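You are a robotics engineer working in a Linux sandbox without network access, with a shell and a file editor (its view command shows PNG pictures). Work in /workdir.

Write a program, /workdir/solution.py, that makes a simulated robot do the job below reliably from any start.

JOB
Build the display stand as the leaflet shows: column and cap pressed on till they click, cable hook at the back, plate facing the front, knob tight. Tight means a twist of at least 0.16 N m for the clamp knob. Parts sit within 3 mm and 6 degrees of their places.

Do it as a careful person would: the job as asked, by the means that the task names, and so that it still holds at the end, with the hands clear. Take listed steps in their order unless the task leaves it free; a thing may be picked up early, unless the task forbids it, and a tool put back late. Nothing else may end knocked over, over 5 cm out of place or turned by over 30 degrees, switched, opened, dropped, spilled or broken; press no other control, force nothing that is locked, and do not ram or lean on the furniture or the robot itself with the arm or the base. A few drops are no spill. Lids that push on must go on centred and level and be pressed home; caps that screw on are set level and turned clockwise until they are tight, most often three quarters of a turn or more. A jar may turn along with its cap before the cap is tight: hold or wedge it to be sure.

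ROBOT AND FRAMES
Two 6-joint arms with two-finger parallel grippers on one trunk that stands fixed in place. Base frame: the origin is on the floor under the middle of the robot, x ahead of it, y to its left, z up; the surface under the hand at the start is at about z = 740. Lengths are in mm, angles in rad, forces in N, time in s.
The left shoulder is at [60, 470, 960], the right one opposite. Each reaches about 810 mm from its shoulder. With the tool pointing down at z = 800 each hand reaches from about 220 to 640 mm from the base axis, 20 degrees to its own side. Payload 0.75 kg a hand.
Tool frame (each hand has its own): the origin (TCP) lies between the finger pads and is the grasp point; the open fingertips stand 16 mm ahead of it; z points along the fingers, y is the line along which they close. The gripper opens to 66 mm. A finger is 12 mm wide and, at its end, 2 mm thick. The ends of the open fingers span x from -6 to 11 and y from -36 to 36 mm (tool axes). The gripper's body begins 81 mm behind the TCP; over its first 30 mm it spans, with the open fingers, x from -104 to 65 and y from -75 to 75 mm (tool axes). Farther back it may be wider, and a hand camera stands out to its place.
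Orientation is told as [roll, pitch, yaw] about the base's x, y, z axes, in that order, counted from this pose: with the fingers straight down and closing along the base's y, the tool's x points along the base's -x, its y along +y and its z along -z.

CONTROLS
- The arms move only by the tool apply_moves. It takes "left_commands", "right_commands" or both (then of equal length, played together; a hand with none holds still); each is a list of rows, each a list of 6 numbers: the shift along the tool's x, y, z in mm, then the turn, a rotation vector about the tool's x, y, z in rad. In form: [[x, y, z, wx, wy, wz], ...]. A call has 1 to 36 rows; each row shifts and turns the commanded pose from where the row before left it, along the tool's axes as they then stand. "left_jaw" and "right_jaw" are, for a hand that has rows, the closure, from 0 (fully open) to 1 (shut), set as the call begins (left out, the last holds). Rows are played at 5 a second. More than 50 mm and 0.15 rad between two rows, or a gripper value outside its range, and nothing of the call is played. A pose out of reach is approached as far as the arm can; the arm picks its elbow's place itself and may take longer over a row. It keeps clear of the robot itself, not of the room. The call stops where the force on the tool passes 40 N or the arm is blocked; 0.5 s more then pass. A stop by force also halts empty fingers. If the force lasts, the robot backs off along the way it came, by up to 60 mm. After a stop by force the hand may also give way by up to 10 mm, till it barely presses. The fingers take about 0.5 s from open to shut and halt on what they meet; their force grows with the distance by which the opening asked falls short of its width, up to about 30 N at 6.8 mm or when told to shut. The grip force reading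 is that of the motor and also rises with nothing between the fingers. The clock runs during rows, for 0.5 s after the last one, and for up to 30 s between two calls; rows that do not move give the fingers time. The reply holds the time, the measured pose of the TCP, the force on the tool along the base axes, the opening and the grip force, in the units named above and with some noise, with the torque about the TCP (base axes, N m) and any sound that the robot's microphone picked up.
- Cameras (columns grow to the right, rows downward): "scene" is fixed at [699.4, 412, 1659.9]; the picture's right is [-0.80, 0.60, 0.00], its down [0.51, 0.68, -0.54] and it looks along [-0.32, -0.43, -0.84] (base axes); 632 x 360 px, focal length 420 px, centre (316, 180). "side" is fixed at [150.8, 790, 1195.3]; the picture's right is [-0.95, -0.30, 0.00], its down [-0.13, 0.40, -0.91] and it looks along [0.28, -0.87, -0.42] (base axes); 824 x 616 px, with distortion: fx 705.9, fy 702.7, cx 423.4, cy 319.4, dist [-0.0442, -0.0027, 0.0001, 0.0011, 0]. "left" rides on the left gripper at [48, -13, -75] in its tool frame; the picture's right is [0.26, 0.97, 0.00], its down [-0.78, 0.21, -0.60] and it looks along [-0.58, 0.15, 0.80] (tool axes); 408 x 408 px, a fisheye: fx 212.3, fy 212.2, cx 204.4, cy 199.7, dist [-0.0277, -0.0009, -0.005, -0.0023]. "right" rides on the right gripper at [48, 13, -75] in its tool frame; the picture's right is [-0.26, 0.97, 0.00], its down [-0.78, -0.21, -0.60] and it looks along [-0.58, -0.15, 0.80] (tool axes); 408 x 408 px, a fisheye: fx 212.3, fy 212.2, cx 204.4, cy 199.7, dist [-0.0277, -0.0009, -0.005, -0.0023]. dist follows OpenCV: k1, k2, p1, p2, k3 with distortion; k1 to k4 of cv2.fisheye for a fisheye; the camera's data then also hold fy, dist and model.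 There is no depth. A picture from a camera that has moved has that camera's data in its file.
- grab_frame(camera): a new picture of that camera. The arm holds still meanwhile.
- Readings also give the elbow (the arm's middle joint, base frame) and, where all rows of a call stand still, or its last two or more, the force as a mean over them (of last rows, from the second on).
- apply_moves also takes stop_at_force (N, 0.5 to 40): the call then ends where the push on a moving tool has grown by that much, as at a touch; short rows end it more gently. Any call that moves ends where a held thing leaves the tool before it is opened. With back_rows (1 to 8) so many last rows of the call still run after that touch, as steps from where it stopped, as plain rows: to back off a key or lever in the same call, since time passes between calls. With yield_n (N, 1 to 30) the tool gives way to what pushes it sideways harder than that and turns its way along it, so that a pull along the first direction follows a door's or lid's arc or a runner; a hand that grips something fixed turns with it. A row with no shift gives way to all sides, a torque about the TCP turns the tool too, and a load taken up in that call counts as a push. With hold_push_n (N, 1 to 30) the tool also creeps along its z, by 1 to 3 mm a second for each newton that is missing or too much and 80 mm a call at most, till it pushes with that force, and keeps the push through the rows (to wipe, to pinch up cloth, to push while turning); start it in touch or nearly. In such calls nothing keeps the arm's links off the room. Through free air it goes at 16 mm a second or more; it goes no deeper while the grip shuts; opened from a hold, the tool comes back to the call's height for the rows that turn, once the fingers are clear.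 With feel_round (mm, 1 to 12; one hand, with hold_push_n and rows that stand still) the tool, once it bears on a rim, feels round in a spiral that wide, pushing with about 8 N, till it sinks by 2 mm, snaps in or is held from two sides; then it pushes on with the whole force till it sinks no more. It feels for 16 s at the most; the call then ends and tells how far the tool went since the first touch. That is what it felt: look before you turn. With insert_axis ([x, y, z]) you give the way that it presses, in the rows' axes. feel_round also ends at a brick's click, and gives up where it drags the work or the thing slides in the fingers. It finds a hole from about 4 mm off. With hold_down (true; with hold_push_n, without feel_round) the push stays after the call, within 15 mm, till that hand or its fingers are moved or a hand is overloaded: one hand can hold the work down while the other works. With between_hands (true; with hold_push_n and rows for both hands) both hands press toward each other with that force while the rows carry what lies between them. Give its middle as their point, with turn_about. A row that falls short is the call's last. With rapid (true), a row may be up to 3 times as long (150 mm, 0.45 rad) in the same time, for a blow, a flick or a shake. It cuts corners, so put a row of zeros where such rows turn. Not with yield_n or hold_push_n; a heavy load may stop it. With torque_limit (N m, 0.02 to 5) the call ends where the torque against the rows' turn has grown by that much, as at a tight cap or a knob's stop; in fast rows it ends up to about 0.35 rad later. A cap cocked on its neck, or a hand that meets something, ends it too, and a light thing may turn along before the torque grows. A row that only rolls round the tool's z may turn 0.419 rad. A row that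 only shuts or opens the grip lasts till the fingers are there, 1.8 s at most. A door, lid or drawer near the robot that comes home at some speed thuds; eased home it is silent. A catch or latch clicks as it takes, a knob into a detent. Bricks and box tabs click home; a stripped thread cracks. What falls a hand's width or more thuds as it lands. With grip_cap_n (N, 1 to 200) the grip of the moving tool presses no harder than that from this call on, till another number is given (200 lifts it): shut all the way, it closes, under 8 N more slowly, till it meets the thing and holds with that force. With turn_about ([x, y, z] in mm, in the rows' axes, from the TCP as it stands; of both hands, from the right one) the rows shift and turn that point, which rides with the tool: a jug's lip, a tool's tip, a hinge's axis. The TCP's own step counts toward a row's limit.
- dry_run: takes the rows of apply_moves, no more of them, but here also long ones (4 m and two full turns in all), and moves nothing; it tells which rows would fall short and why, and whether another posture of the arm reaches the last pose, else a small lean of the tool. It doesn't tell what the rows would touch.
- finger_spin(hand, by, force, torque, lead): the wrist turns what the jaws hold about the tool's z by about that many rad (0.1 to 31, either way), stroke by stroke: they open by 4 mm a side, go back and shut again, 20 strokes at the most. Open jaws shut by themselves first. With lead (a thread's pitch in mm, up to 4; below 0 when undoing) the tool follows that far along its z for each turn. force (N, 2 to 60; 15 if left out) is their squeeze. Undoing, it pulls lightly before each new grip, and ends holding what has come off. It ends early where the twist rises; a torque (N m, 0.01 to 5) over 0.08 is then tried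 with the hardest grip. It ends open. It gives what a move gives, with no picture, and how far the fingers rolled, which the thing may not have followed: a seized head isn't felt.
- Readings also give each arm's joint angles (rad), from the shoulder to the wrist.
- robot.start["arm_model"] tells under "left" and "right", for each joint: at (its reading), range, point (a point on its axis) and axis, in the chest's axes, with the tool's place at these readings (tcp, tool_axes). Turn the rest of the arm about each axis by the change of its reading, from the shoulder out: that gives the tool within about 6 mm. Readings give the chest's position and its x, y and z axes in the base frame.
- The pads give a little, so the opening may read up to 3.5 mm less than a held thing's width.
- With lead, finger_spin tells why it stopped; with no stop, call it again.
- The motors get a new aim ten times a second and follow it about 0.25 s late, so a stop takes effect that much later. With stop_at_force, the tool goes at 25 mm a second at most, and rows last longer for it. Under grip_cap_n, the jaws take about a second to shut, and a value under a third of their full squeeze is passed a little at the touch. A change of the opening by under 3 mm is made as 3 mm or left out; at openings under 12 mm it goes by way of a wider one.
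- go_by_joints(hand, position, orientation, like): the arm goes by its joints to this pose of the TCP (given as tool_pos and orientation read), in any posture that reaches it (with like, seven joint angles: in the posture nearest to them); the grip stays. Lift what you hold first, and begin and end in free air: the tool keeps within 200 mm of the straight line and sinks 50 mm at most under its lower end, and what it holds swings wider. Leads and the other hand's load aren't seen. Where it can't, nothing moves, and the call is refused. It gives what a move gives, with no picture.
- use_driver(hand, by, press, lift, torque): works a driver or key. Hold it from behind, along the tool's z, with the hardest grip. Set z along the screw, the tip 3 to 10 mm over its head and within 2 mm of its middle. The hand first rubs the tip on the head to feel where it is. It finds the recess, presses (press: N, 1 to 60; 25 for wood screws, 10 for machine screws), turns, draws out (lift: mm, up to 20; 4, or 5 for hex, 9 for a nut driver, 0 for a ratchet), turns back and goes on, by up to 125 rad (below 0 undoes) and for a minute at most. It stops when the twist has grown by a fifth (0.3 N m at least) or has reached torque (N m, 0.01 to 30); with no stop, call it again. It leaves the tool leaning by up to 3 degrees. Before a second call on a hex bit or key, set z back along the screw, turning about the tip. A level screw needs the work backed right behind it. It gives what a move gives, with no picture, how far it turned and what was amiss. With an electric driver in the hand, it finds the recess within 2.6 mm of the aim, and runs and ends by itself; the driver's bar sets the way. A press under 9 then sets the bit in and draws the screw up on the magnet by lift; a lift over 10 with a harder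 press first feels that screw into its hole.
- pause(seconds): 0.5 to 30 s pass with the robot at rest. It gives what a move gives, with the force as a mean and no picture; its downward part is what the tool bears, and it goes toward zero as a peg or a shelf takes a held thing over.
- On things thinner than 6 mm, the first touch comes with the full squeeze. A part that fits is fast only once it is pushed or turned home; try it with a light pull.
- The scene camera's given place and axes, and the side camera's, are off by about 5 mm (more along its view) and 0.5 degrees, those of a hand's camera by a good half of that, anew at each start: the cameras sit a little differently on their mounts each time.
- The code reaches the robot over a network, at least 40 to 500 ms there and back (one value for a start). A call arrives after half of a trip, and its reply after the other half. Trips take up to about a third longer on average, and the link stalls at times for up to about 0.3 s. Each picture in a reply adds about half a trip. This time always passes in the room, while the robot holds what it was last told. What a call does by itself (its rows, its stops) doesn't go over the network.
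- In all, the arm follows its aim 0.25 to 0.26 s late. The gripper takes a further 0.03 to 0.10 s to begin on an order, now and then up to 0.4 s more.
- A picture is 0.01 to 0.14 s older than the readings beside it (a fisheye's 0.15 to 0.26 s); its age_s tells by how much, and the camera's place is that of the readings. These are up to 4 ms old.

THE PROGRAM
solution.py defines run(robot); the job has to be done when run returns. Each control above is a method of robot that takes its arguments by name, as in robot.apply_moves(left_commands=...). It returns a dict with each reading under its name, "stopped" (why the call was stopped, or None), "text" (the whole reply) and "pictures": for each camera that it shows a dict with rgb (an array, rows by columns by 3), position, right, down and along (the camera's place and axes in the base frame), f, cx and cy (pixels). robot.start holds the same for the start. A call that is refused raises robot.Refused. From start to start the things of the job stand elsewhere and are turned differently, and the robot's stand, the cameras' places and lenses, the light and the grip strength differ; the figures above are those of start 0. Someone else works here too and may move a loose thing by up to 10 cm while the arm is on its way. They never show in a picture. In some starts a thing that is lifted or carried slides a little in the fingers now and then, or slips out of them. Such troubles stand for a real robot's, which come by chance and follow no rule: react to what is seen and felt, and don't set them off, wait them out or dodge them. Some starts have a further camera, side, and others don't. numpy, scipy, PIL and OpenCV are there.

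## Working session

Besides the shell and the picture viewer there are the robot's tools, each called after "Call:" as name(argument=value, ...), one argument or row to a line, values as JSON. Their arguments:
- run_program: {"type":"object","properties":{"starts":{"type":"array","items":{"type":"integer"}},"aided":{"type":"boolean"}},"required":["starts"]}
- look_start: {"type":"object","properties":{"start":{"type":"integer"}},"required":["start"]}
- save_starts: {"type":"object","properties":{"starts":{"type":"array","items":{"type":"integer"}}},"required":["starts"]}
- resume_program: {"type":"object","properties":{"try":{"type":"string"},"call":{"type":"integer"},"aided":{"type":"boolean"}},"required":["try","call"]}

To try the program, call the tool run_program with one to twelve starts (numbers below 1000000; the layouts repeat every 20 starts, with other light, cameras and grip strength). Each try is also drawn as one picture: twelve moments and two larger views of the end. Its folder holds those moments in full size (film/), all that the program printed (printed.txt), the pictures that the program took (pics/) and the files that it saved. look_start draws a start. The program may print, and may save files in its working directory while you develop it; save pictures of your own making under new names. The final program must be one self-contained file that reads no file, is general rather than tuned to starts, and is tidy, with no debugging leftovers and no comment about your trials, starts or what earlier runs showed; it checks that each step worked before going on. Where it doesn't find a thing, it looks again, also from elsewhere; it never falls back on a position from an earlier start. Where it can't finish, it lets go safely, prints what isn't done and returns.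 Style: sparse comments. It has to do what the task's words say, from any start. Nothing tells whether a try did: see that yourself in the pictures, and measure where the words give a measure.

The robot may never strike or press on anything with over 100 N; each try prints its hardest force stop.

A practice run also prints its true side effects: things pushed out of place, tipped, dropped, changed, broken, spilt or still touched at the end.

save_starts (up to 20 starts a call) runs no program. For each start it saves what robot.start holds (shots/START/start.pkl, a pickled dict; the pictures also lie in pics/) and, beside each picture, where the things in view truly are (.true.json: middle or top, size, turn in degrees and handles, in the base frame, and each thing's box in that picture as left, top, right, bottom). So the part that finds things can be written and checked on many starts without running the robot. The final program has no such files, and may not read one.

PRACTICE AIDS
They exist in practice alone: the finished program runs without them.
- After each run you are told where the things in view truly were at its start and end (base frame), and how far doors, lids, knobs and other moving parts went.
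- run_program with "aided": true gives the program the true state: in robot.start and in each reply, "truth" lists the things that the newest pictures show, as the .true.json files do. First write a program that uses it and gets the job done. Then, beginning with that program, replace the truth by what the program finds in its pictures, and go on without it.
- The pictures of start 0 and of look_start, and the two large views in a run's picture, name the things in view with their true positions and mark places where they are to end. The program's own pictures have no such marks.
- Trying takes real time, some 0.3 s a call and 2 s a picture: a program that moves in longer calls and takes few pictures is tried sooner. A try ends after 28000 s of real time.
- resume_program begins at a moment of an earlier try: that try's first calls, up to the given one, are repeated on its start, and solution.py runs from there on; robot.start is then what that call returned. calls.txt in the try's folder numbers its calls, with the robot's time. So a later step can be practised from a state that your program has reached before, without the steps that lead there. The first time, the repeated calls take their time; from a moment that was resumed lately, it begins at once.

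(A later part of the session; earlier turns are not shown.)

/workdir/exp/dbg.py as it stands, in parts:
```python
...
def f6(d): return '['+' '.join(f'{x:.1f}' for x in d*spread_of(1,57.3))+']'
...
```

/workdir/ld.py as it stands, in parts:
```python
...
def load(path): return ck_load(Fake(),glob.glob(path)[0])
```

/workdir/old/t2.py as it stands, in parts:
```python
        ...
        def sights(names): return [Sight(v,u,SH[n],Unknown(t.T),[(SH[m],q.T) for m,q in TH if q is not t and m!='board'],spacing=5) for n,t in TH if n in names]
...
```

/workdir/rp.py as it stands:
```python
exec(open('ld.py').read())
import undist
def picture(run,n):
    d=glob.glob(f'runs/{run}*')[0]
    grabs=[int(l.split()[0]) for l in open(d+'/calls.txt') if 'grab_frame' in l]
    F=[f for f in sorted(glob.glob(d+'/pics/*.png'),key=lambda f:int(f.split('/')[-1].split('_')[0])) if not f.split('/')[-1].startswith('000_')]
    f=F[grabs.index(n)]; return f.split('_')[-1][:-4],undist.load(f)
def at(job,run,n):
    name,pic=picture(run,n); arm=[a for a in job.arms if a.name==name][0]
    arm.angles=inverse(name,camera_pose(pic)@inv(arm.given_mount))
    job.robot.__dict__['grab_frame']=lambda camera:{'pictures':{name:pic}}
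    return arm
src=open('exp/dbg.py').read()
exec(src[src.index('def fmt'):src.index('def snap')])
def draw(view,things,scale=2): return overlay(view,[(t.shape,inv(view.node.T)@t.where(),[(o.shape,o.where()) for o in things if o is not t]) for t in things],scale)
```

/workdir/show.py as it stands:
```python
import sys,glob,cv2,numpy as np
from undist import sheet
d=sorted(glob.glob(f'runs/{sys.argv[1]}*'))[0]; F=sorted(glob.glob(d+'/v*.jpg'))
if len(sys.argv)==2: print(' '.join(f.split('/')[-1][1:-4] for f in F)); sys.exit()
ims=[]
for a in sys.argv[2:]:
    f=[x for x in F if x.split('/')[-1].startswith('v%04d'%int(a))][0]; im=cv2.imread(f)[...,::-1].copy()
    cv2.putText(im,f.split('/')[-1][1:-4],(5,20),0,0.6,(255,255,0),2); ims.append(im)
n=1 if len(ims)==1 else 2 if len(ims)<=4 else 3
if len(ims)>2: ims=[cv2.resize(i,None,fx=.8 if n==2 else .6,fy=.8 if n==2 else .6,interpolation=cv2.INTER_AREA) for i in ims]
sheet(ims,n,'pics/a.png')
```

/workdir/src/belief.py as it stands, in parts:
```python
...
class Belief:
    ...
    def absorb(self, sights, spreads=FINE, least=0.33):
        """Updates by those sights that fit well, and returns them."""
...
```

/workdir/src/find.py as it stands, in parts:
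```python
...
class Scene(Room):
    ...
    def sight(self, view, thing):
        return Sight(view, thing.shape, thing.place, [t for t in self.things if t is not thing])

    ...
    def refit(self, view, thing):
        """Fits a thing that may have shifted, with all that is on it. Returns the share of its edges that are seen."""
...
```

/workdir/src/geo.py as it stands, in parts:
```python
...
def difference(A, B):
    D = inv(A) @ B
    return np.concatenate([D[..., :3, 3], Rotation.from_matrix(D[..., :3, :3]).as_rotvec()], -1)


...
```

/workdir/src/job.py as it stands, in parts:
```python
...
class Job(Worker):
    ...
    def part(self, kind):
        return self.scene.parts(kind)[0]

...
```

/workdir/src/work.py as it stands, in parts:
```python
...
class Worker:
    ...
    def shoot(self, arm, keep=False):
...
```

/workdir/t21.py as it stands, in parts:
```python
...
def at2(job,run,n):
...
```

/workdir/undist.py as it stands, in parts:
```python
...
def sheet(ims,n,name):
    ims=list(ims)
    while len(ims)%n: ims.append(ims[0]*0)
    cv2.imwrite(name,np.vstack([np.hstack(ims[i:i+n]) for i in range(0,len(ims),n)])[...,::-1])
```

```bash
cd /workdir; cat > skim.sh <<'E'
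for s in "$@"; do echo "=== $s"; grep -E "Trouble|thud|pop|feel|push_home|press_with|find_again|seek|swivel|rake|  put|drag |met something|force|is on\." runs/*_start$s/printed.txt -h | cut -c1-130 | uniq; done
E
for s in 58 52 44 47; do echo "=== $s"; grep -E "Trouble|thud|pop|feel|push_home|press_with|find_again|seek|swivel|rake|  put|drag |met something|force|is on\." runs/029_start$s/printed.txt -h | cut -c1-130 | uniq; done
```

```text
=== 58
[26]   drag (500.4,-37.0,748.0 y-179.7 t0.1) (441.5,-25.5,748.0 y-173.4 t0.0)
[56]   put (345.8,-17.6,762.0 y45.0 t0.0)
The column is on.
[100]   put (540.1,236.1,775.3 y-112.5 t104.2)
Trouble: the fingers did not shut on the boot.
Trouble: the boot is not where it was.
[122]   find_again boot
Trouble: the boot is not where it was.
[126]   find_again boot
Trouble: the boot is not where it was.
[130]   find_again boot
Trouble: the boot is not where it was.
[134]   find_again boot
The boot is on.
[191]   put (346.4,-39.7,762.0 y-67.5 t0.0)
Trouble: the clip has shifted in the fingers.
[229]     feel
[236]     feel
[247]     feel
[261]     feel
Trouble: the clip does not go onto its place.
[281]     feel
[290]     feel
Trouble: the foot is not where it was.
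[294]   find_again foot
[337]     feel
Trouble: the clip has shifted in the fingers.
[342]   put (385.6,-39.7,762.0 y-90.0 t0.0)
The clip is on.
The spacer is on.
Trouble: the spacer has shifted.
=== 52
[26]   drag (386.9,-21.6,748.0 y-7.1 t0.1) (311.2,-47.5,748.0 y4.9 t0.0)
[57]    >> heard: thud
Trouble: the column slipped out of the fingers.
[58]   seek column
Trouble: the column is not on its post.
[66]   seek column
[106]     feel
The column is on.
[130]   put (423.6,-53.5,789.3 y90.0 t104.2)
Trouble: the boot has shifted.
Trouble: the boot is not where it was.
[146]   find_again boot
Trouble: the boot is not where it was.
[151]   find_again boot
[200]   seek boot
[242]   seek boot
Trouble: the boot is not on its post.
[248]   seek boot
[294]   seek boot
Trouble: the boot is not on its post.
[302]   seek boot
[351]   seek boot
Trouble: the boot is not on its post.
[359]   seek boot
[409]   seek boot
Trouble: the boot is not on its post.
[415]   seek boot
=== 44
[26]   drag (397.6,-65.6,748.1 y95.8 t0.0) (344.2,-93.0,748.1 y73.6 t0.0)
The column is on.
Trouble: the boot has shifted in the fingers.
[119]     feel
[131]     feel
[134]    >> stopped in row 13 (left hand): the force on the tool passed its limit at 40 N (the readings are from after the stop); 
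Trouble: the left hand met something.
[140]   push_home boot
Trouble: the boot is not on its post.
[162]   seek boot
[206]   seek boot
[211]   push_home boot
[215]    >> heard: thud
Trouble: the fingers did not shut on the boot.
Trouble: the boot is not on its post.
[227]   seek boot
The boot is on.
Trouble: the clip has shifted in the fingers.
Trouble: the clip can neither be installed nor put down.
=== 47
[26]   drag (550.8,-134.4,747.9 y-179.2 t0.1) (513.2,-75.3,747.9 y-150.9 t0.0)
The column is on.
[73]   rake [-13.39  32.34   0.  ]
[82]   raked (564.9,78.4,748.0 y178.0 t0.0) true[567.0, 72.0, 758.0] y-183 t0 mine[565.  78. 758.]
Trouble: the boot has shifted in the fingers.
[107]   put (434.2,-36.2,762.0 y-90.0 t0.0)
Trouble: the boot has shifted in the fingers.
[134]   put (395.3,-96.7,762.0 y-135.0 t0.0)
The boot is on.
[179]   put (411.6,122.2,748.0 y-112.5 t0.0)
Trouble: the clip can neither be installed nor put down.
```

```bash
cd /workdir; for s in 53 49 40 43 45 51 56; do echo "=== $s"; grep -E "Trouble|thud|pop|feel|push_home|press_with|find_again|seek|swivel|rake|  put|drag |met something|force" runs/029_start$s/printed.txt -h | cut -c1-100 | uniq; done; grep -h -E "refit clip" runs/02[89]_*/printed.txt | awk '{r=$10; gsub(/\]/,"",r); if (r>5||r<-5) print}'
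```

```text
=== 53
[26]   drag (443.6,-53.8,748.1 y-3.5 t0.1) (468.7,-70.2,748.1 y3.3 t0.0)
[44]   drag (473.0,-79.2,748.0 y1.2 t0.1) (384.0,-92.3,748.0 y4.9 t0.0)
Trouble: the boot does not go onto its place.
[175]     feel
Trouble: the boot does not go onto its place.
[179]   put (474.7,-23.9,762.0 y-157.5 t0.0)
[223]     feel
[243]   put (493.4,78.1,748.0 y22.5 t0.0)
[275]     feel
[285]     feel
[296]     feel
Trouble: the clip has shifted in the fingers.
[301]   put (545.9,-275.0,771.5 y-112.5 t90.0)
[339]     feel
[454]   put (568.3,-240.5,754.4 y112.5 t29.5)
[499]     feel
[529]     feel
=== 49
[71]    >> heard: thud
[84]   put (385.6,-47.9,762.0 y90.0 t0.0)
Trouble: the spacer slipped out of the fingers.
[122]   seek spacer
Trouble: the spacer is not on its post.
[129]   seek spacer
[247]     feel
[293]     feel
[396]   swivel 5.2
=== 40
Trouble: the spacer is not where it was.
[134]   find_again spacer
[176]     feel
[251]     feel
[355]   swivel 14.1
[400]   swivel 5.5
=== 43
[26]   drag (425.3,-116.0,748.1 y99.3 t0.1) (367.9,-98.6,748.1 y74.5 t0.0)
Trouble: the column slipped out of the fingers.
[59]   seek column
Trouble: the spacer has shifted in the fingers.
[171]   put (398.5,233.5,770.5 y-163.9 t90.0)
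Trouble: the spacer has shifted in the fingers.
[195]     feel
[201]     feel
[207]     feel
[213]     feel
Trouble: the spacer has shifted in the fingers.
[217]   put (327.5,20.6,762.0 y45.0 t0.0)
[314]     feel
[346]     feel
Trouble: no free way for the right arm.
[368]     feel
[473]   swivel 9.2
=== 45
[37]   put (378.2,-265.6,748.0 y135.0 t0.0)
[45]   drag (426.9,-31.7,748.0 y25.7 t0.1) (355.1,-114.9,748.0 y39.2 t0.0)
[83]   put (421.2,-66.0,762.0 y67.5 t0.0)
[126]   put (480.9,-87.4,762.0 y112.5 t0.0)
[324]     feel
[352]     feel
[431]   swivel 12.0
=== 51
[26]   drag (501.2,-44.7,748.0 y180.0 t0.0) (421.2,-44.8,748.0 y179.9 t0.0)
[95]    >> heard: thud
[143]     feel
Trouble: the fingers did not get round the plate.
[364]     feel
[392]     feel
[470]   swivel 6.4
=== 56
[26]   drag (436.7,-80.1,748.1 y80.6 t0.1) (361.0,-106.0,748.1 y54.5 t0.0)
[110]   put (377.8,20.2,762.0 y157.5 t0.0)
[141]    >> heard: thud
[163]     feel
[268]     feel
[297]     feel
[399]   swivel 15.5
[146]     refit clip 0.55 moved [-0.8 -0.1 -3.7 -0.2 -6.1 -0.2]
[286]     refit clip 0.61 moved [8.4 0.0 -11.3 -0.6 -37.2 0.1]
[100]     refit clip 0.68 moved [5.5 0.2 -13.1 -0.2 -37.3 0.1]
[196]     refit clip 0.79 moved [5.1 0.1 -11.8 0.3 -38.3 -0.3]
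[298]     refit clip 0.58 moved [-1.0 0.1 -0.7 -1.1 8.9 0.3]
[212]     refit clip 0.79 moved [-27.0 -0.5 -2.7 0.0 -13.6 -0.0]
[340]     refit clip 0.56 moved [18.6 0.5 -4.7 0.2 18.6 -0.4]
```

```bash
cd /workdir; python3 show.py 029_start46 90 98 100; cp pics/a.png pics/b.png; python3 show.py 029_start47 191 196 104 131; grep -v " learn " runs/029_start47/printed.txt | sed -n '/^\[83\]/,/^\[179\]/p' | cut -c1-170
```

```text
Traceback (most recent call last):
  File "/workdir/show.py", line 7, in <module>
    f=[x for x in F if x.split('/')[-1].startswith('v%04d'%int(a))][0]; im=cv2.imread(f)[...,::-1].copy()
      ~~~~~~~~~~~~~~~~~~~~~~~~~~~~~~~~~~~~~~~~~~~~~~~~~~~~~~~~~~~~~^^^
IndexError: list index out of range
```

View /workdir/pics/b.png

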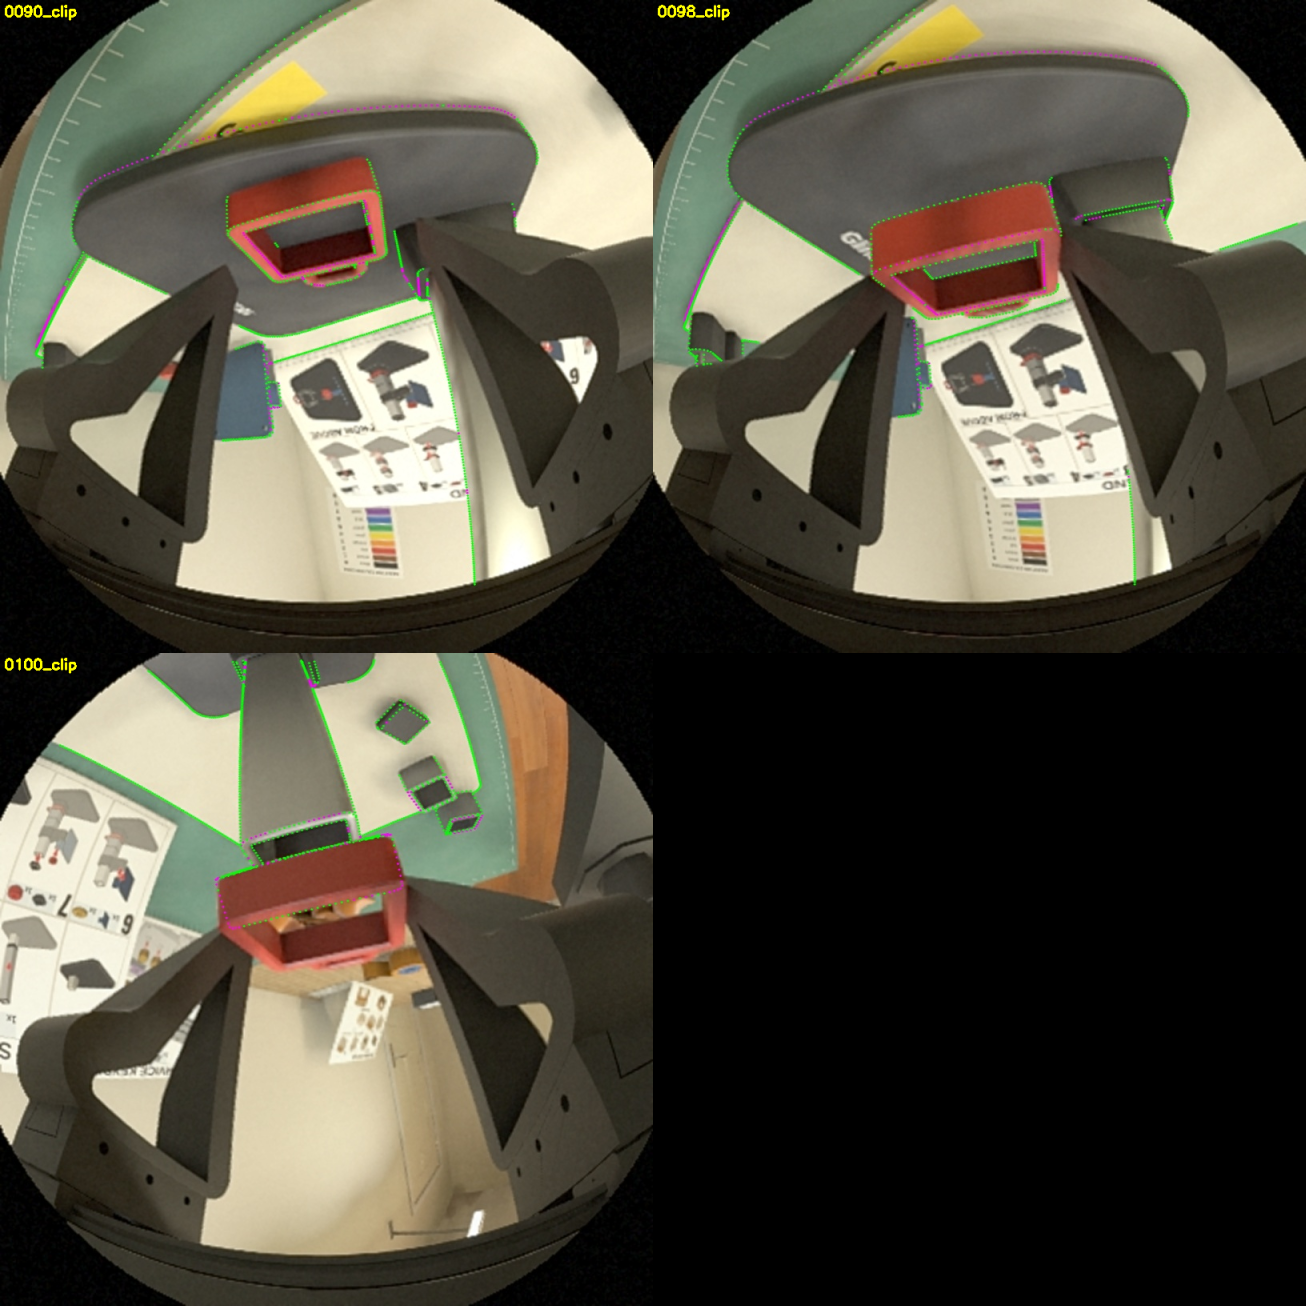

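```bash
cd /workdir; cat > t44.py <<'E'
exec(open('t21.py').read().split("if __name__")[0])
import time
def prep(run,n):
    cks=sorted((int(f.split('_')[-2]),f) for f in glob.glob(f'runs/{run}/ck_*.pkl'))
    job=load([f for k,f in cks if k<n][-1])
    for a in job.arms: a.adrift=False
    arm=at2(job,run,n)
    job.robot.__dict__['grab_frame']=(lambda f:lambda camera:dict(f(camera),text=''))(job.robot.grab_frame)
    return job,arm
if __name__=='__main__':
  ims=[]
  _ab=Belief.absorb
  for run,n in (('029_start46',100),('029_start44',286)):
    job,arm=prep(run,n); part=arm.held; T0=part.T
    view=job.shoot(arm)
    job.belief.absorb([job.scene.sight(view,t) for t in job.scene.things if t is not part])
    ims.append(draw(view,[part]))
    def ab(s,sights,*a,**k):
        r=_ab(s,sights,*a,**k); x=sights[0]; print(f'  score {x.score:.2f} count {x.count:.0f} support {x.support:.0f} merit {x.support-0.2*x.count:.0f}',f6(difference(T0,part.T))); return r
    Belief.absorb=ab
    print(job.scene.refit(view,part)); Belief.absorb=_ab
    ims.append(draw(view,[part]))
  from undist import sheet
  sheet([i[100:500,150:650] for i in ims],2,'pics/a.png')
E
python3 t44.py
```

```text
  score 0.51 count 293 support 150 merit 91 [-0.2 0.1 -0.1 -0.1 0.4 -0.0]
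  score 0.53 count 295 support 158 merit 99 [-1.7 -0.0 -0.9 -0.1 1.0 -0.2]
  score 0.68 count 242 support 167 merit 118 [5.5 -0.2 -13.1 -0.3 -37.3 0.5]
0.6802900414620865
  score 0.46 count 293 support 137 merit 78 [0.2 -0.1 -0.1 -0.1 -0.1 0.1]
  score 0.47 count 293 support 138 merit 79 [0.5 -0.1 -0.1 0.0 -0.2 0.3]
  score 0.60 count 243 support 147 merit 99 [8.1 0.0 -11.6 -0.4 -37.3 -0.5]
0.5981161500556929
```

View /workdir/pics/a.png

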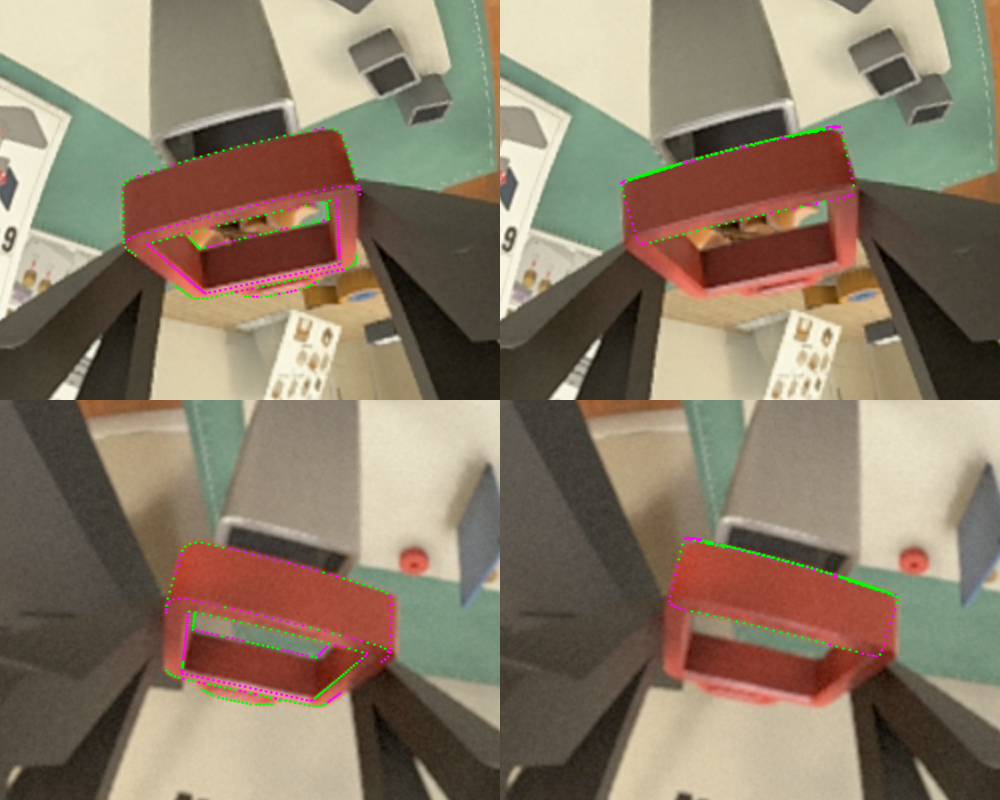

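```bash
cd /workdir; for s in 47 44 58 53 43 52; do echo == $s; grep -v " learn " runs/029_start$s/printed.txt | awk '/refit/ && !/foot/{r=$10; x=$6; gsub(/\[/,"",x); z=$8; if (r>7||r<-7||x>6||x<-6||z>6||z<-6) print}' | cut -c1-150; done; ls runs/029_start47/*.jpg | sed 's/.*\/v//;s/.jpg//' | tr '\n' ' '
```

```text
== 47
[54]     refit column 0.71 moved [-1.7 -0.7 -3.2 -0.2 0.7 0.7]
[75]     refit boot 0.79 moved [-0.3 -0.4 0.1 0.0 0.0 0.0]
[84]     refit boot 0.72 moved [-0.0 0.6 0.0 -0.0 -0.0 -0.3]
[103]     refit boot 0.84 moved [-0.2 0.8 2.3 -8.1 0.2 0.2]
[105]     refit boot 0.82 moved [-0.1 0.2 0.1 -0.0 0.0 0.2]
[109]     refit boot 0.76 moved [-0.1 0.1 -0.2 -0.2 0.1 0.2]
[123]     refit boot 0.52 moved [-0.3 -1.3 -0.2 -1.0 0.0 0.6]
[128]     refit boot 0.59 moved [-0.7 -14.1 -6.0 14.2 0.3 0.3]
[132]     refit boot 0.66 moved [0.1 -7.3 -6.9 -23.5 0.1 -0.2]
[150]     refit boot 0.46 moved [-0.2 -0.3 0.0 -1.1 0.1 0.3]
[157]     refit boot 0.52 moved [-0.0 0.0 -1.2 -5.7 0.1 0.2]
[179]     refit clip 0.60 moved [-0.8 -0.1 0.5 -0.1 -0.2 0.3]
[181]     refit clip 0.69 moved [-0.1 0.0 0.2 0.2 0.4 -0.0]
[189]     refit clip 0.70 moved [-0.2 -0.9 -0.2 -0.0 0.0 0.1]
[191]     refit clip 0.60 moved [-0.3 -0.1 0.0 0.0 0.0 0.1]
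[196]     refit clip 0.79 moved [5.1 0.1 -11.8 0.3 -38.3 -0.3]
== 44
[49]     refit column 0.69 moved [-0.1 0.1 0.0 0.0 0.0 0.2]
[55]     refit column 0.71 moved [-1.0 -0.7 -0.8 -0.3 0.7 0.3]
[62]     refit column 0.66 moved [-0.0 0.1 -0.1 0.0 0.1 -0.0]
[66]     refit column 0.68 moved [-0.0 -0.1 -0.0 -0.0 0.0 0.0]
[81]     refit boot 0.66 moved [-0.0 0.2 0.0 0.0 -0.0 -0.1]
[83]     refit boot 0.60 moved [-0.6 0.1 0.1 0.0 0.0 -0.0]
[89]     refit boot 0.61 moved [-0.1 0.1 -0.3 0.2 -1.2 -0.1]
[91]     refit boot 0.59 moved [-22.7 -0.1 -1.9 0.0 -14.7 -0.0]
[95]     refit boot 0.66 moved [-0.0 -0.0 2.4 -0.1 1.1 -0.0]
[99]     refit boot 0.73 moved [-3.1 -0.1 0.3 -0.2 0.0 -0.0]
[105]     refit boot 0.60 moved [-0.6 -0.2 2.5 -0.1 -0.8 -0.2]
[257]     refit boot 0.81 moved [-0.0 -0.2 -0.3 -0.4 -0.2 0.1]
[269]     refit boot 0.77 moved [-0.3 -0.0 0.1 -0.0 0.0 0.0]
[279]     refit clip 0.66 moved [-1.1 -0.3 0.1 -0.0 0.0 0.0]
[284]     refit clip 0.50 moved [-2.0 0.0 -1.1 -0.1 0.8 0.0]
[286]     refit clip 0.61 moved [8.4 0.0 -11.3 -0.6 -37.2 0.1]
== 58
[47]     refit column 0.64 moved [-5.9 -0.5 -2.9 0.2 -0.1 -0.8]
[49]     refit column 0.55 moved [-1.3 -3.9 -1.3 -1.3 2.4 0.5]
[72]     refit column 0.72 moved [-0.6 1.0 0.0 0.3 0.1 -0.0]
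[74]     refit column 0.73 moved [-0.1 -0.2 0.2 -0.1 -0.1 0.1]
[83]     refit column 0.74 moved [-0.1 0.1 0.0 0.0 0.0 0.0]
[96]     refit boot 0.56 moved [-0.1 0.4 -0.1 0.2 0.1 0.0]
[100]     refit boot 0.70 moved [-16.9 0.4 -7.0 0.1 40.9 -0.6]
[112]     refit boot 0.60 moved [-1.9 -0.8 14.7 -0.5 2.5 -0.7]
[126]     refit boot 0.35 moved [-15.2 0.5 11.8 -3.5 9.9 -2.2]
[130]     refit boot 0.33 moved [0.6 -2.4 8.5 -2.5 8.8 0.5]
[132]     refit boot 0.68 moved [-0.3 1.8 -2.5 1.5 4.3 -1.3]
[162]     refit boot 0.67 moved [-0.6 -0.6 0.2 -0.0 0.0 0.2]
[164]     refit boot 0.64 moved [-0.3 -0.2 0.0 0.0 -0.0 -0.1]
[170]     refit boot 0.57 moved [-0.3 0.0 -0.0 0.2 0.5 -0.2]
[175]     refit boot 0.59 moved [-0.1 -0.0 -0.0 0.1 0.9 -0.1]
[184]     refit clip 0.71 moved [-0.2 0.0 0.3 0.0 0.1 -0.1]
[203]     refit clip 0.61 moved [-0.1 -0.1 -0.1 0.0 -0.0 -0.0]
[209]     refit clip 0.57 moved [-2.4 0.2 -0.5 -0.0 -0.2 -0.4]
[212]     refit clip 0.79 moved [-27.0 -0.5 -2.7 0.0 -13.6 -0.0]
[216]     refit clip 0.85 moved [-0.2 0.0 0.0 0.0 -0.0 0.0]
[221]     refit clip 0.84 moved [-0.0 0.0 0.0 0.0 0.0 -0.0]
[232]     refit clip 0.73 moved [-0.2 0.1 0.3 0.0 0.1 -0.0]
[266]     refit clip 0.61 moved [-0.6 0.0 0.5 0.0 0.1 -0.0]
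[270]     refit clip 0.72 moved [-0.8 -0.0 0.1 0.0 -0.1 0.0]
[275]     refit clip 0.71 moved [-0.6 0.0 0.0 0.1 0.0 0.0]
[279]     refit clip 0.75 moved [-0.5 -0.0 -0.0 -0.0 0.0 0.0]
[340]     refit clip 0.56 moved [18.6 0.5 -4.7 0.2 18.6 -0.4]
[344]     refit clip 0.63 moved [-1.2 -0.1 -0.1 -0.2 2.4 0.1]
[358]     refit clip 0.62 moved [-1.3 0.1 0.2 -0.3 0.6 0.0]
[370]     refit clip 0.65 moved [-0.6 -0.1 -0.4 0.0 -0.5 0.0]
[386]     refit spacer 0.55 moved [-0.7 0.1 0.7 -0.0 2.4 0.7]
[388]     refit spacer 0.57 moved [-0.1 0.0 -0.1 -0.1 0.1 0.0]
[403]     refit spacer 0.54 moved [9.8 -31.8 0.1 -6.0 -7.6 -5.0]
== 53
[79]     refit column 0.75 moved [-1.2 -0.7 -0.0 -0.3 0.7 -0.2]
[108]     refit boot 0.61 moved [-0.0 -0.0 1.3 0.7 0.2 -0.2]
[140]     refit boot 0.57 moved [-0.0 -0.1 -0.0 -0.8 -0.0 0.0]
[143]     refit boot 0.58 moved [-0.0 -0.1 -0.0 -0.1 -0.0 -0.0]
[153]     refit boot 0.55 moved [-0.0 0.3 0.0 -0.3 -0.0 0.0]
[155]     refit boot 0.57 moved [-0.0 -0.0 -0.0 -0.1 -0.0 -0.0]
[161]     refit boot 0.56 moved [-0.0 0.1 -0.1 -0.5 0.0 0.0]
[165]     refit boot 0.54 moved [-0.0 0.0 -0.0 -0.1 0.0 0.1]
[166]     refit boot 0.58 moved [-0.0 0.0 -0.0 -0.0 -0.0 0.0]
[171]     refit boot 0.57 moved [-0.0 0.0 -0.1 -0.8 -0.0 0.0]
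[177]     refit boot 0.61 moved [-0.1 0.5 -0.8 13.1 -0.4 -0.0]
[181]     refit boot 0.53 moved [-0.2 0.9 -0.6 1.0 -0.1 -0.1]
[188]     refit boot 0.53 moved [-0.2 0.2 -0.2 -0.0 0.0 0.4]
[190]     refit boot 0.50 moved [-0.2 0.4 -0.1 -0.0 -0.0 0.1]
[198]     refit boot 0.54 moved [-0.0 -0.1 0.0 -0.0 0.0 -0.1]
[202]     refit boot 0.56 moved [-0.0 -0.1 0.0 0.0 0.1 -0.0]
[206]     refit boot 0.60 moved [-0.0 0.1 0.5 -0.8 -0.0 0.1]
[211]     refit boot 0.61 moved [-0.0 -0.3 0.1 -0.9 -0.0 0.1]
[221]     refit boot 0.57 moved [-0.0 0.1 0.0 -0.2 -0.1 0.1]
[225]     refit boot 0.59 moved [-0.0 -0.5 -0.4 -0.2 0.0 0.1]
[237]     refit clip 0.63 moved [-0.2 0.2 0.1 -0.0 0.0 0.1]
[255]     refit clip 0.64 moved [-0.0 -0.2 -0.1 -0.0 0.0 -0.3]
[260]     refit clip 0.64 moved [-1.0 -0.1 -0.5 0.5 1.2 -0.3]
[262]     refit clip 0.64 moved [-0.5 -0.0 0.0 0.1 0.4 -0.1]
[266]     refit clip 0.62 moved [-0.0 0.0 0.1 0.1 0.3 -0.0]
[269]     refit clip 0.65 moved [-0.2 -0.0 0.0 0.0 0.2 -0.0]
[282]     refit clip 0.59 moved [-0.4 -0.0 0.1 -0.1 0.2 -0.0]
[288]     refit clip 0.70 moved [-1.4 -0.2 -0.4 -0.5 3.5 0.2]
[298]     refit clip 0.58 moved [-1.0 0.1 -0.7 -1.1 8.9 0.3]
[303]     refit clip 0.65 moved [-0.4 0.1 -0.1 -0.0 0.1 0.1]
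[312]     refit clip 0.67 moved [-0.1 -0.0 0.4 0.1 -0.1 0.0]
[316]     refit clip 0.60 moved [-0.6 0.0 -0.3 -0.1 0.3 -0.4]
[333]     refit clip 0.62 moved [-0.0 -0.0 0.0 -0.0 1.2 -0.0]
[341]     refit clip 0.61 moved [-0.9 -0.1 0.3 -0.5 2.2 -0.1]
[350]     refit spacer 0.52 moved [-0.3 -0.5 -0.0 0.1 0.0 -0.4]
[352]     refit spacer 0.50 moved [-0.5 -0.1 0.3 0.8 0.5 -0.3]
[359]     refit spacer 0.57 moved [-0.0 0.2 0.0 0.0 0.1 0.0]
[364]     refit spacer 0.53 moved [-0.0 0.1 -0.0 0.1 0.1 0.0]
[372]     refit spacer 0.66 moved [-0.6 0.3 -0.1 -0.1 0.0 -0.6]
[374]     refit spacer 0.56 moved [-0.2 -0.2 0.1 0.0 0.0 -0.3]
[380]     refit spacer 0.54 moved [-0.5 -0.0 -0.2 -0.1 0.5 0.0]
[385]     refit spacer 0.55 moved [-0.2 0.1 -0.1 0.1 -0.0 -0.1]
[394]     refit arm 0.69 moved [-0.1 0.3 -0.4 -0.0 -0.1 -0.2]
[404]     refit arm 0.66 moved [-0.5 0.1 1.0 -0.1 0.2 -0.1]
[411]     refit arm 0.56 moved [-0.2 -0.0 0.1 -0.1 0.2 0.0]
[421]     refit washer 0.63 moved [-0.1 0.0 0.1 -0.0 -0.6 0.0]
[456]     refit plate 0.77 moved [-0.0 -0.0 0.0 0.0 0.1 0.0]
[469]     refit plate 0.68 moved [-0.5 -0.2 0.8 0.0 1.0 -0.2]
[471]     refit plate 0.72 moved [-0.3 0.1 0.9 0.0 -0.9 -0.1]
[475]     refit plate 0.71 moved [-0.0 0.0 0.0 -0.0 0.0 -0.0]
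[484]     refit cap 0.62 moved [-0.3 1.9 0.5 5.6 -1.5 1.3]
[491]     refit cap 0.46 moved [-0.0 -0.5 1.2 0.4 0.1 0.0]
[516]     refit knob 0.65 moved [-0.1 0.1 0.0 -0.0 0.0 0.0]
[523]     refit knob 0.76 moved [-0.5 -0.3 0.3 -0.2 -0.6 1.3]
== 43
[49]     refit column 0.62 moved [-5.6 -1.6 3.3 -0.6 -3.8 0.8]
[107]     refit column 0.76 moved [-0.1 0.0 -0.0 -0.0 0.1 -0.0]
[117]     refit boot 0.70 moved [-0.3 0.1 0.2 0.0 0.0 -0.1]
[124]     refit boot 0.62 moved [-0.1 -0.1 0.4 -0.1 -0.4 -0.0]
[126]     refit boot 0.57 moved [-0.0 -0.0 0.0 0.1 0.0 -0.0]
[129]     refit boot 0.55 moved [-0.0 -0.3 0.1 0.1 -0.1 -0.1]
[139]     refit clip 0.68 moved [-0.3 0.1 0.1 -0.0 -0.0 0.0]
[144]     refit clip 0.61 moved [-2.2 0.0 0.0 -0.1 1.2 0.6]
[146]     refit clip 0.55 moved [-0.8 -0.1 -3.7 -0.2 -6.1 -0.2]
[151]     refit clip 0.51 moved [-0.2 -0.1 -0.4 -0.0 -0.4 0.0]
[169]     refit spacer 0.66 moved [-6.0 -0.4 3.2 0.1 66.9 0.6]
[180]     refit spacer 0.49 moved [-0.4 -1.2 -14.8 -1.2 2.0 0.3]
[182]     refit spacer 0.39 moved [-0.0 -0.3 -0.2 -0.4 -0.2 -0.1]
[186]     refit spacer 0.40 moved [-1.8 0.0 -0.2 0.6 0.5 -0.1]
[188]     refit spacer 0.41 moved [-3.8 0.2 -6.3 0.3 9.0 0.1]
[197]     refit spacer 0.61 moved [-0.5 -0.0 0.7 -0.2 -0.4 -0.4]
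[203]     refit spacer 0.60 moved [-0.4 -0.2 1.1 -0.4 -0.6 -0.2]
[215]     refit spacer 0.54 moved [16.9 0.4 16.0 0.2 -87.1 0.6]
[219]     refit spacer 0.65 moved [-4.4 -0.1 1.6 -0.3 2.0 -0.3]
[239]     refit spacer 0.55 moved [-0.6 0.0 -3.4 0.1 1.8 0.1]
[259]     refit spacer 0.60 moved [-1.0 0.2 0.9 -0.1 2.2 -0.3]
[261]     refit spacer 0.56 moved [-0.6 -0.0 0.1 -0.1 0.2 0.1]
[264]     refit spacer 0.52 moved [-0.2 0.0 0.1 -0.1 0.1 0.0]
[273]     refit arm 0.61 moved [-0.1 0.6 -0.0 -0.3 -0.1 -0.2]
[275]     refit arm 0.58 moved [-0.4 0.0 -0.1 0.2 -0.0 0.1]
[289]     refit arm 0.66 moved [-0.0 0.0 -0.0 0.1 0.1 0.0]
[292]     refit arm 0.58 moved [-0.0 0.0 0.2 0.1 0.1 0.0]
[302]     refit washer 0.69 moved [-0.2 -0.2 0.1 -0.2 -0.2 0.0]
[304]     refit washer 0.66 moved [-0.5 0.0 -0.5 -0.3 -1.0 0.0]
[328]     refit plate 0.71 moved [-0.1 0.4 0.1 0.0 0.1 -0.1]
[330]     refit plate 0.57 moved [-0.0 0.4 0.2 -0.0 0.1 -0.1]
[340]     refit plate 0.72 moved [-0.2 0.0 0.2 0.1 0.5 0.1]
[344]     refit plate 0.73 moved [-0.1 -0.0 0.1 0.0 0.1 0.1]
[348]     refit plate 0.70 moved [-0.6 0.0 -0.1 0.1 1.8 -0.0]
[359]     refit cap 0.64 moved [-0.1 0.1 -0.0 0.0 0.0 -0.1]
[366]     refit cap 0.64 moved [-0.1 -0.1 -0.1 -0.1 0.2 -0.3]
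[370]     refit cap 0.65 moved [-0.0 -0.0 0.0 -0.0 0.0 -0.1]
[381]     refit knob 0.69 moved [-0.2 -0.0 0.1 0.0 0.0 -0.0]
[383]     refit knob 0.63 moved [-0.1 -0.1 0.0 0.0 0.0 -0.0]
[388]     refit knob 0.78 moved [-0.2 0.1 0.2 -0.0 -0.6 -0.5]
[394]     refit knob 0.72 moved [-0.0 -0.0 0.0 -0.1 0.2 0.1]
== 52
[52]     refit column 0.70 moved [-0.1 0.0 -0.0 0.0 0.0 0.2]
[102]     refit column 0.66 moved [-0.1 0.0 0.0 0.0 -0.0 0.0]
[122]     refit boot 0.71 moved [-0.0 -0.1 0.0 0.0 0.1 0.0]
[124]     refit boot 0.57 moved [-0.4 0.0 -0.0 0.0 -0.0 -0.2]
[130]     refit boot 0.74 moved [12.8 0.2 -11.9 0.2 -39.6 0.1]
[139]     refit boot 0.36 moved [8.4 3.1 -12.6 4.5 -9.2 -7.6]
[141]     refit boot 0.38 moved [-11.1 4.3 -1.4 4.3 -5.2 1.4]
0028_foot 0030_foot 0043_foot 0046_column 0048_column 0052_column 0054_column 0058_column 0063_column 0075_boot 0077_boot 0082_boot 0084_boot 0086_boot 0090_boot 0092_boot 0098_boot 0103_boot 0105_boot 0109_boot 0117_boot 0119_boot 0123_boot 0125_boot 0128_boot 0132_boot 0136_boot 0143_boot 0145_boot 0150_boot 0152_boot 0157_boot 0161_boot 0167_foot 0167_post_boot 0170_clip 0172_clip 0179_clip 0181_clip 0189_clip 0191_clip 0196_clip 
```

```bash
cd /workdir; ls; wc -l src/*; cat build.py; cat ed.py
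```

```text
D.json
build.py
colours.pkl
dev.py
ed.py
exp
lay
ld.py
o1.txt
o2.txt
old
pics
rp.py
runs
sets2.pkl
shots
show.py
skim.sh
solution.py
src
start0
t1.py
t10.py
t11.py
t12.py
t13.py
t14.py
t15.py
t16.py
t17.py
t18.py
t19.py
t2.py
t20.py
t21.py
t22.py
t23.py
t24.py
t25.py
t26.py
t27.py
t3.py
t4.py
t40.py
t41.py
t42.py
t43.py
t44.py
t5.py
t6.py
t7.py
t8.py
t9.py
truth.py
undist.py
unused.py
   210 src/arm.py
   221 src/belief.py
   394 src/find.py
   156 src/geo.py
    24 src/head.py
   348 src/job.py
    91 src/kin.py
   114 src/parts.py
   374 src/plan.py
   144 src/room.py
   179 src/shape.py
   105 src/view.py
   212 src/work.py
  2572 total
import os,sys
ORDER='head geo shape parts view belief arm room find plan work job'.split()
def source(mods=None):
    return ''.join(open(f'/workdir/src/{m}.py').read() for m in (mods or ORDER) if os.path.exists(f'/workdir/src/{m}.py'))
if __name__=='__main__' and sys.argv[0].endswith('build.py'):
    s=source()+''.join('\n\n'+open(f'/workdir/exp/{e}.py').read() for e in sys.argv[1:])
    compile(s,'solution.py','exec'); open('/workdir/solution.py','w').write(s.rstrip()+'\n')
def sub(f,a,b,n=1):
    f=f if '/' in f else f'src/{f}.py'
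    s=open(f).read(); assert s.count(a)>=1,(f,a); open(f,'w').write(s.replace(a,b) if n==0 else s.replace(a,b,n))
def cut(f,a,b,new):
    f=f if '/' in f else f'src/{f}.py'
    s=open(f).read(); i=s.index(a); j=s.index(b,i+1) if b else len(s); open(f,'w').write(s[:i]+new+s[j:])
```

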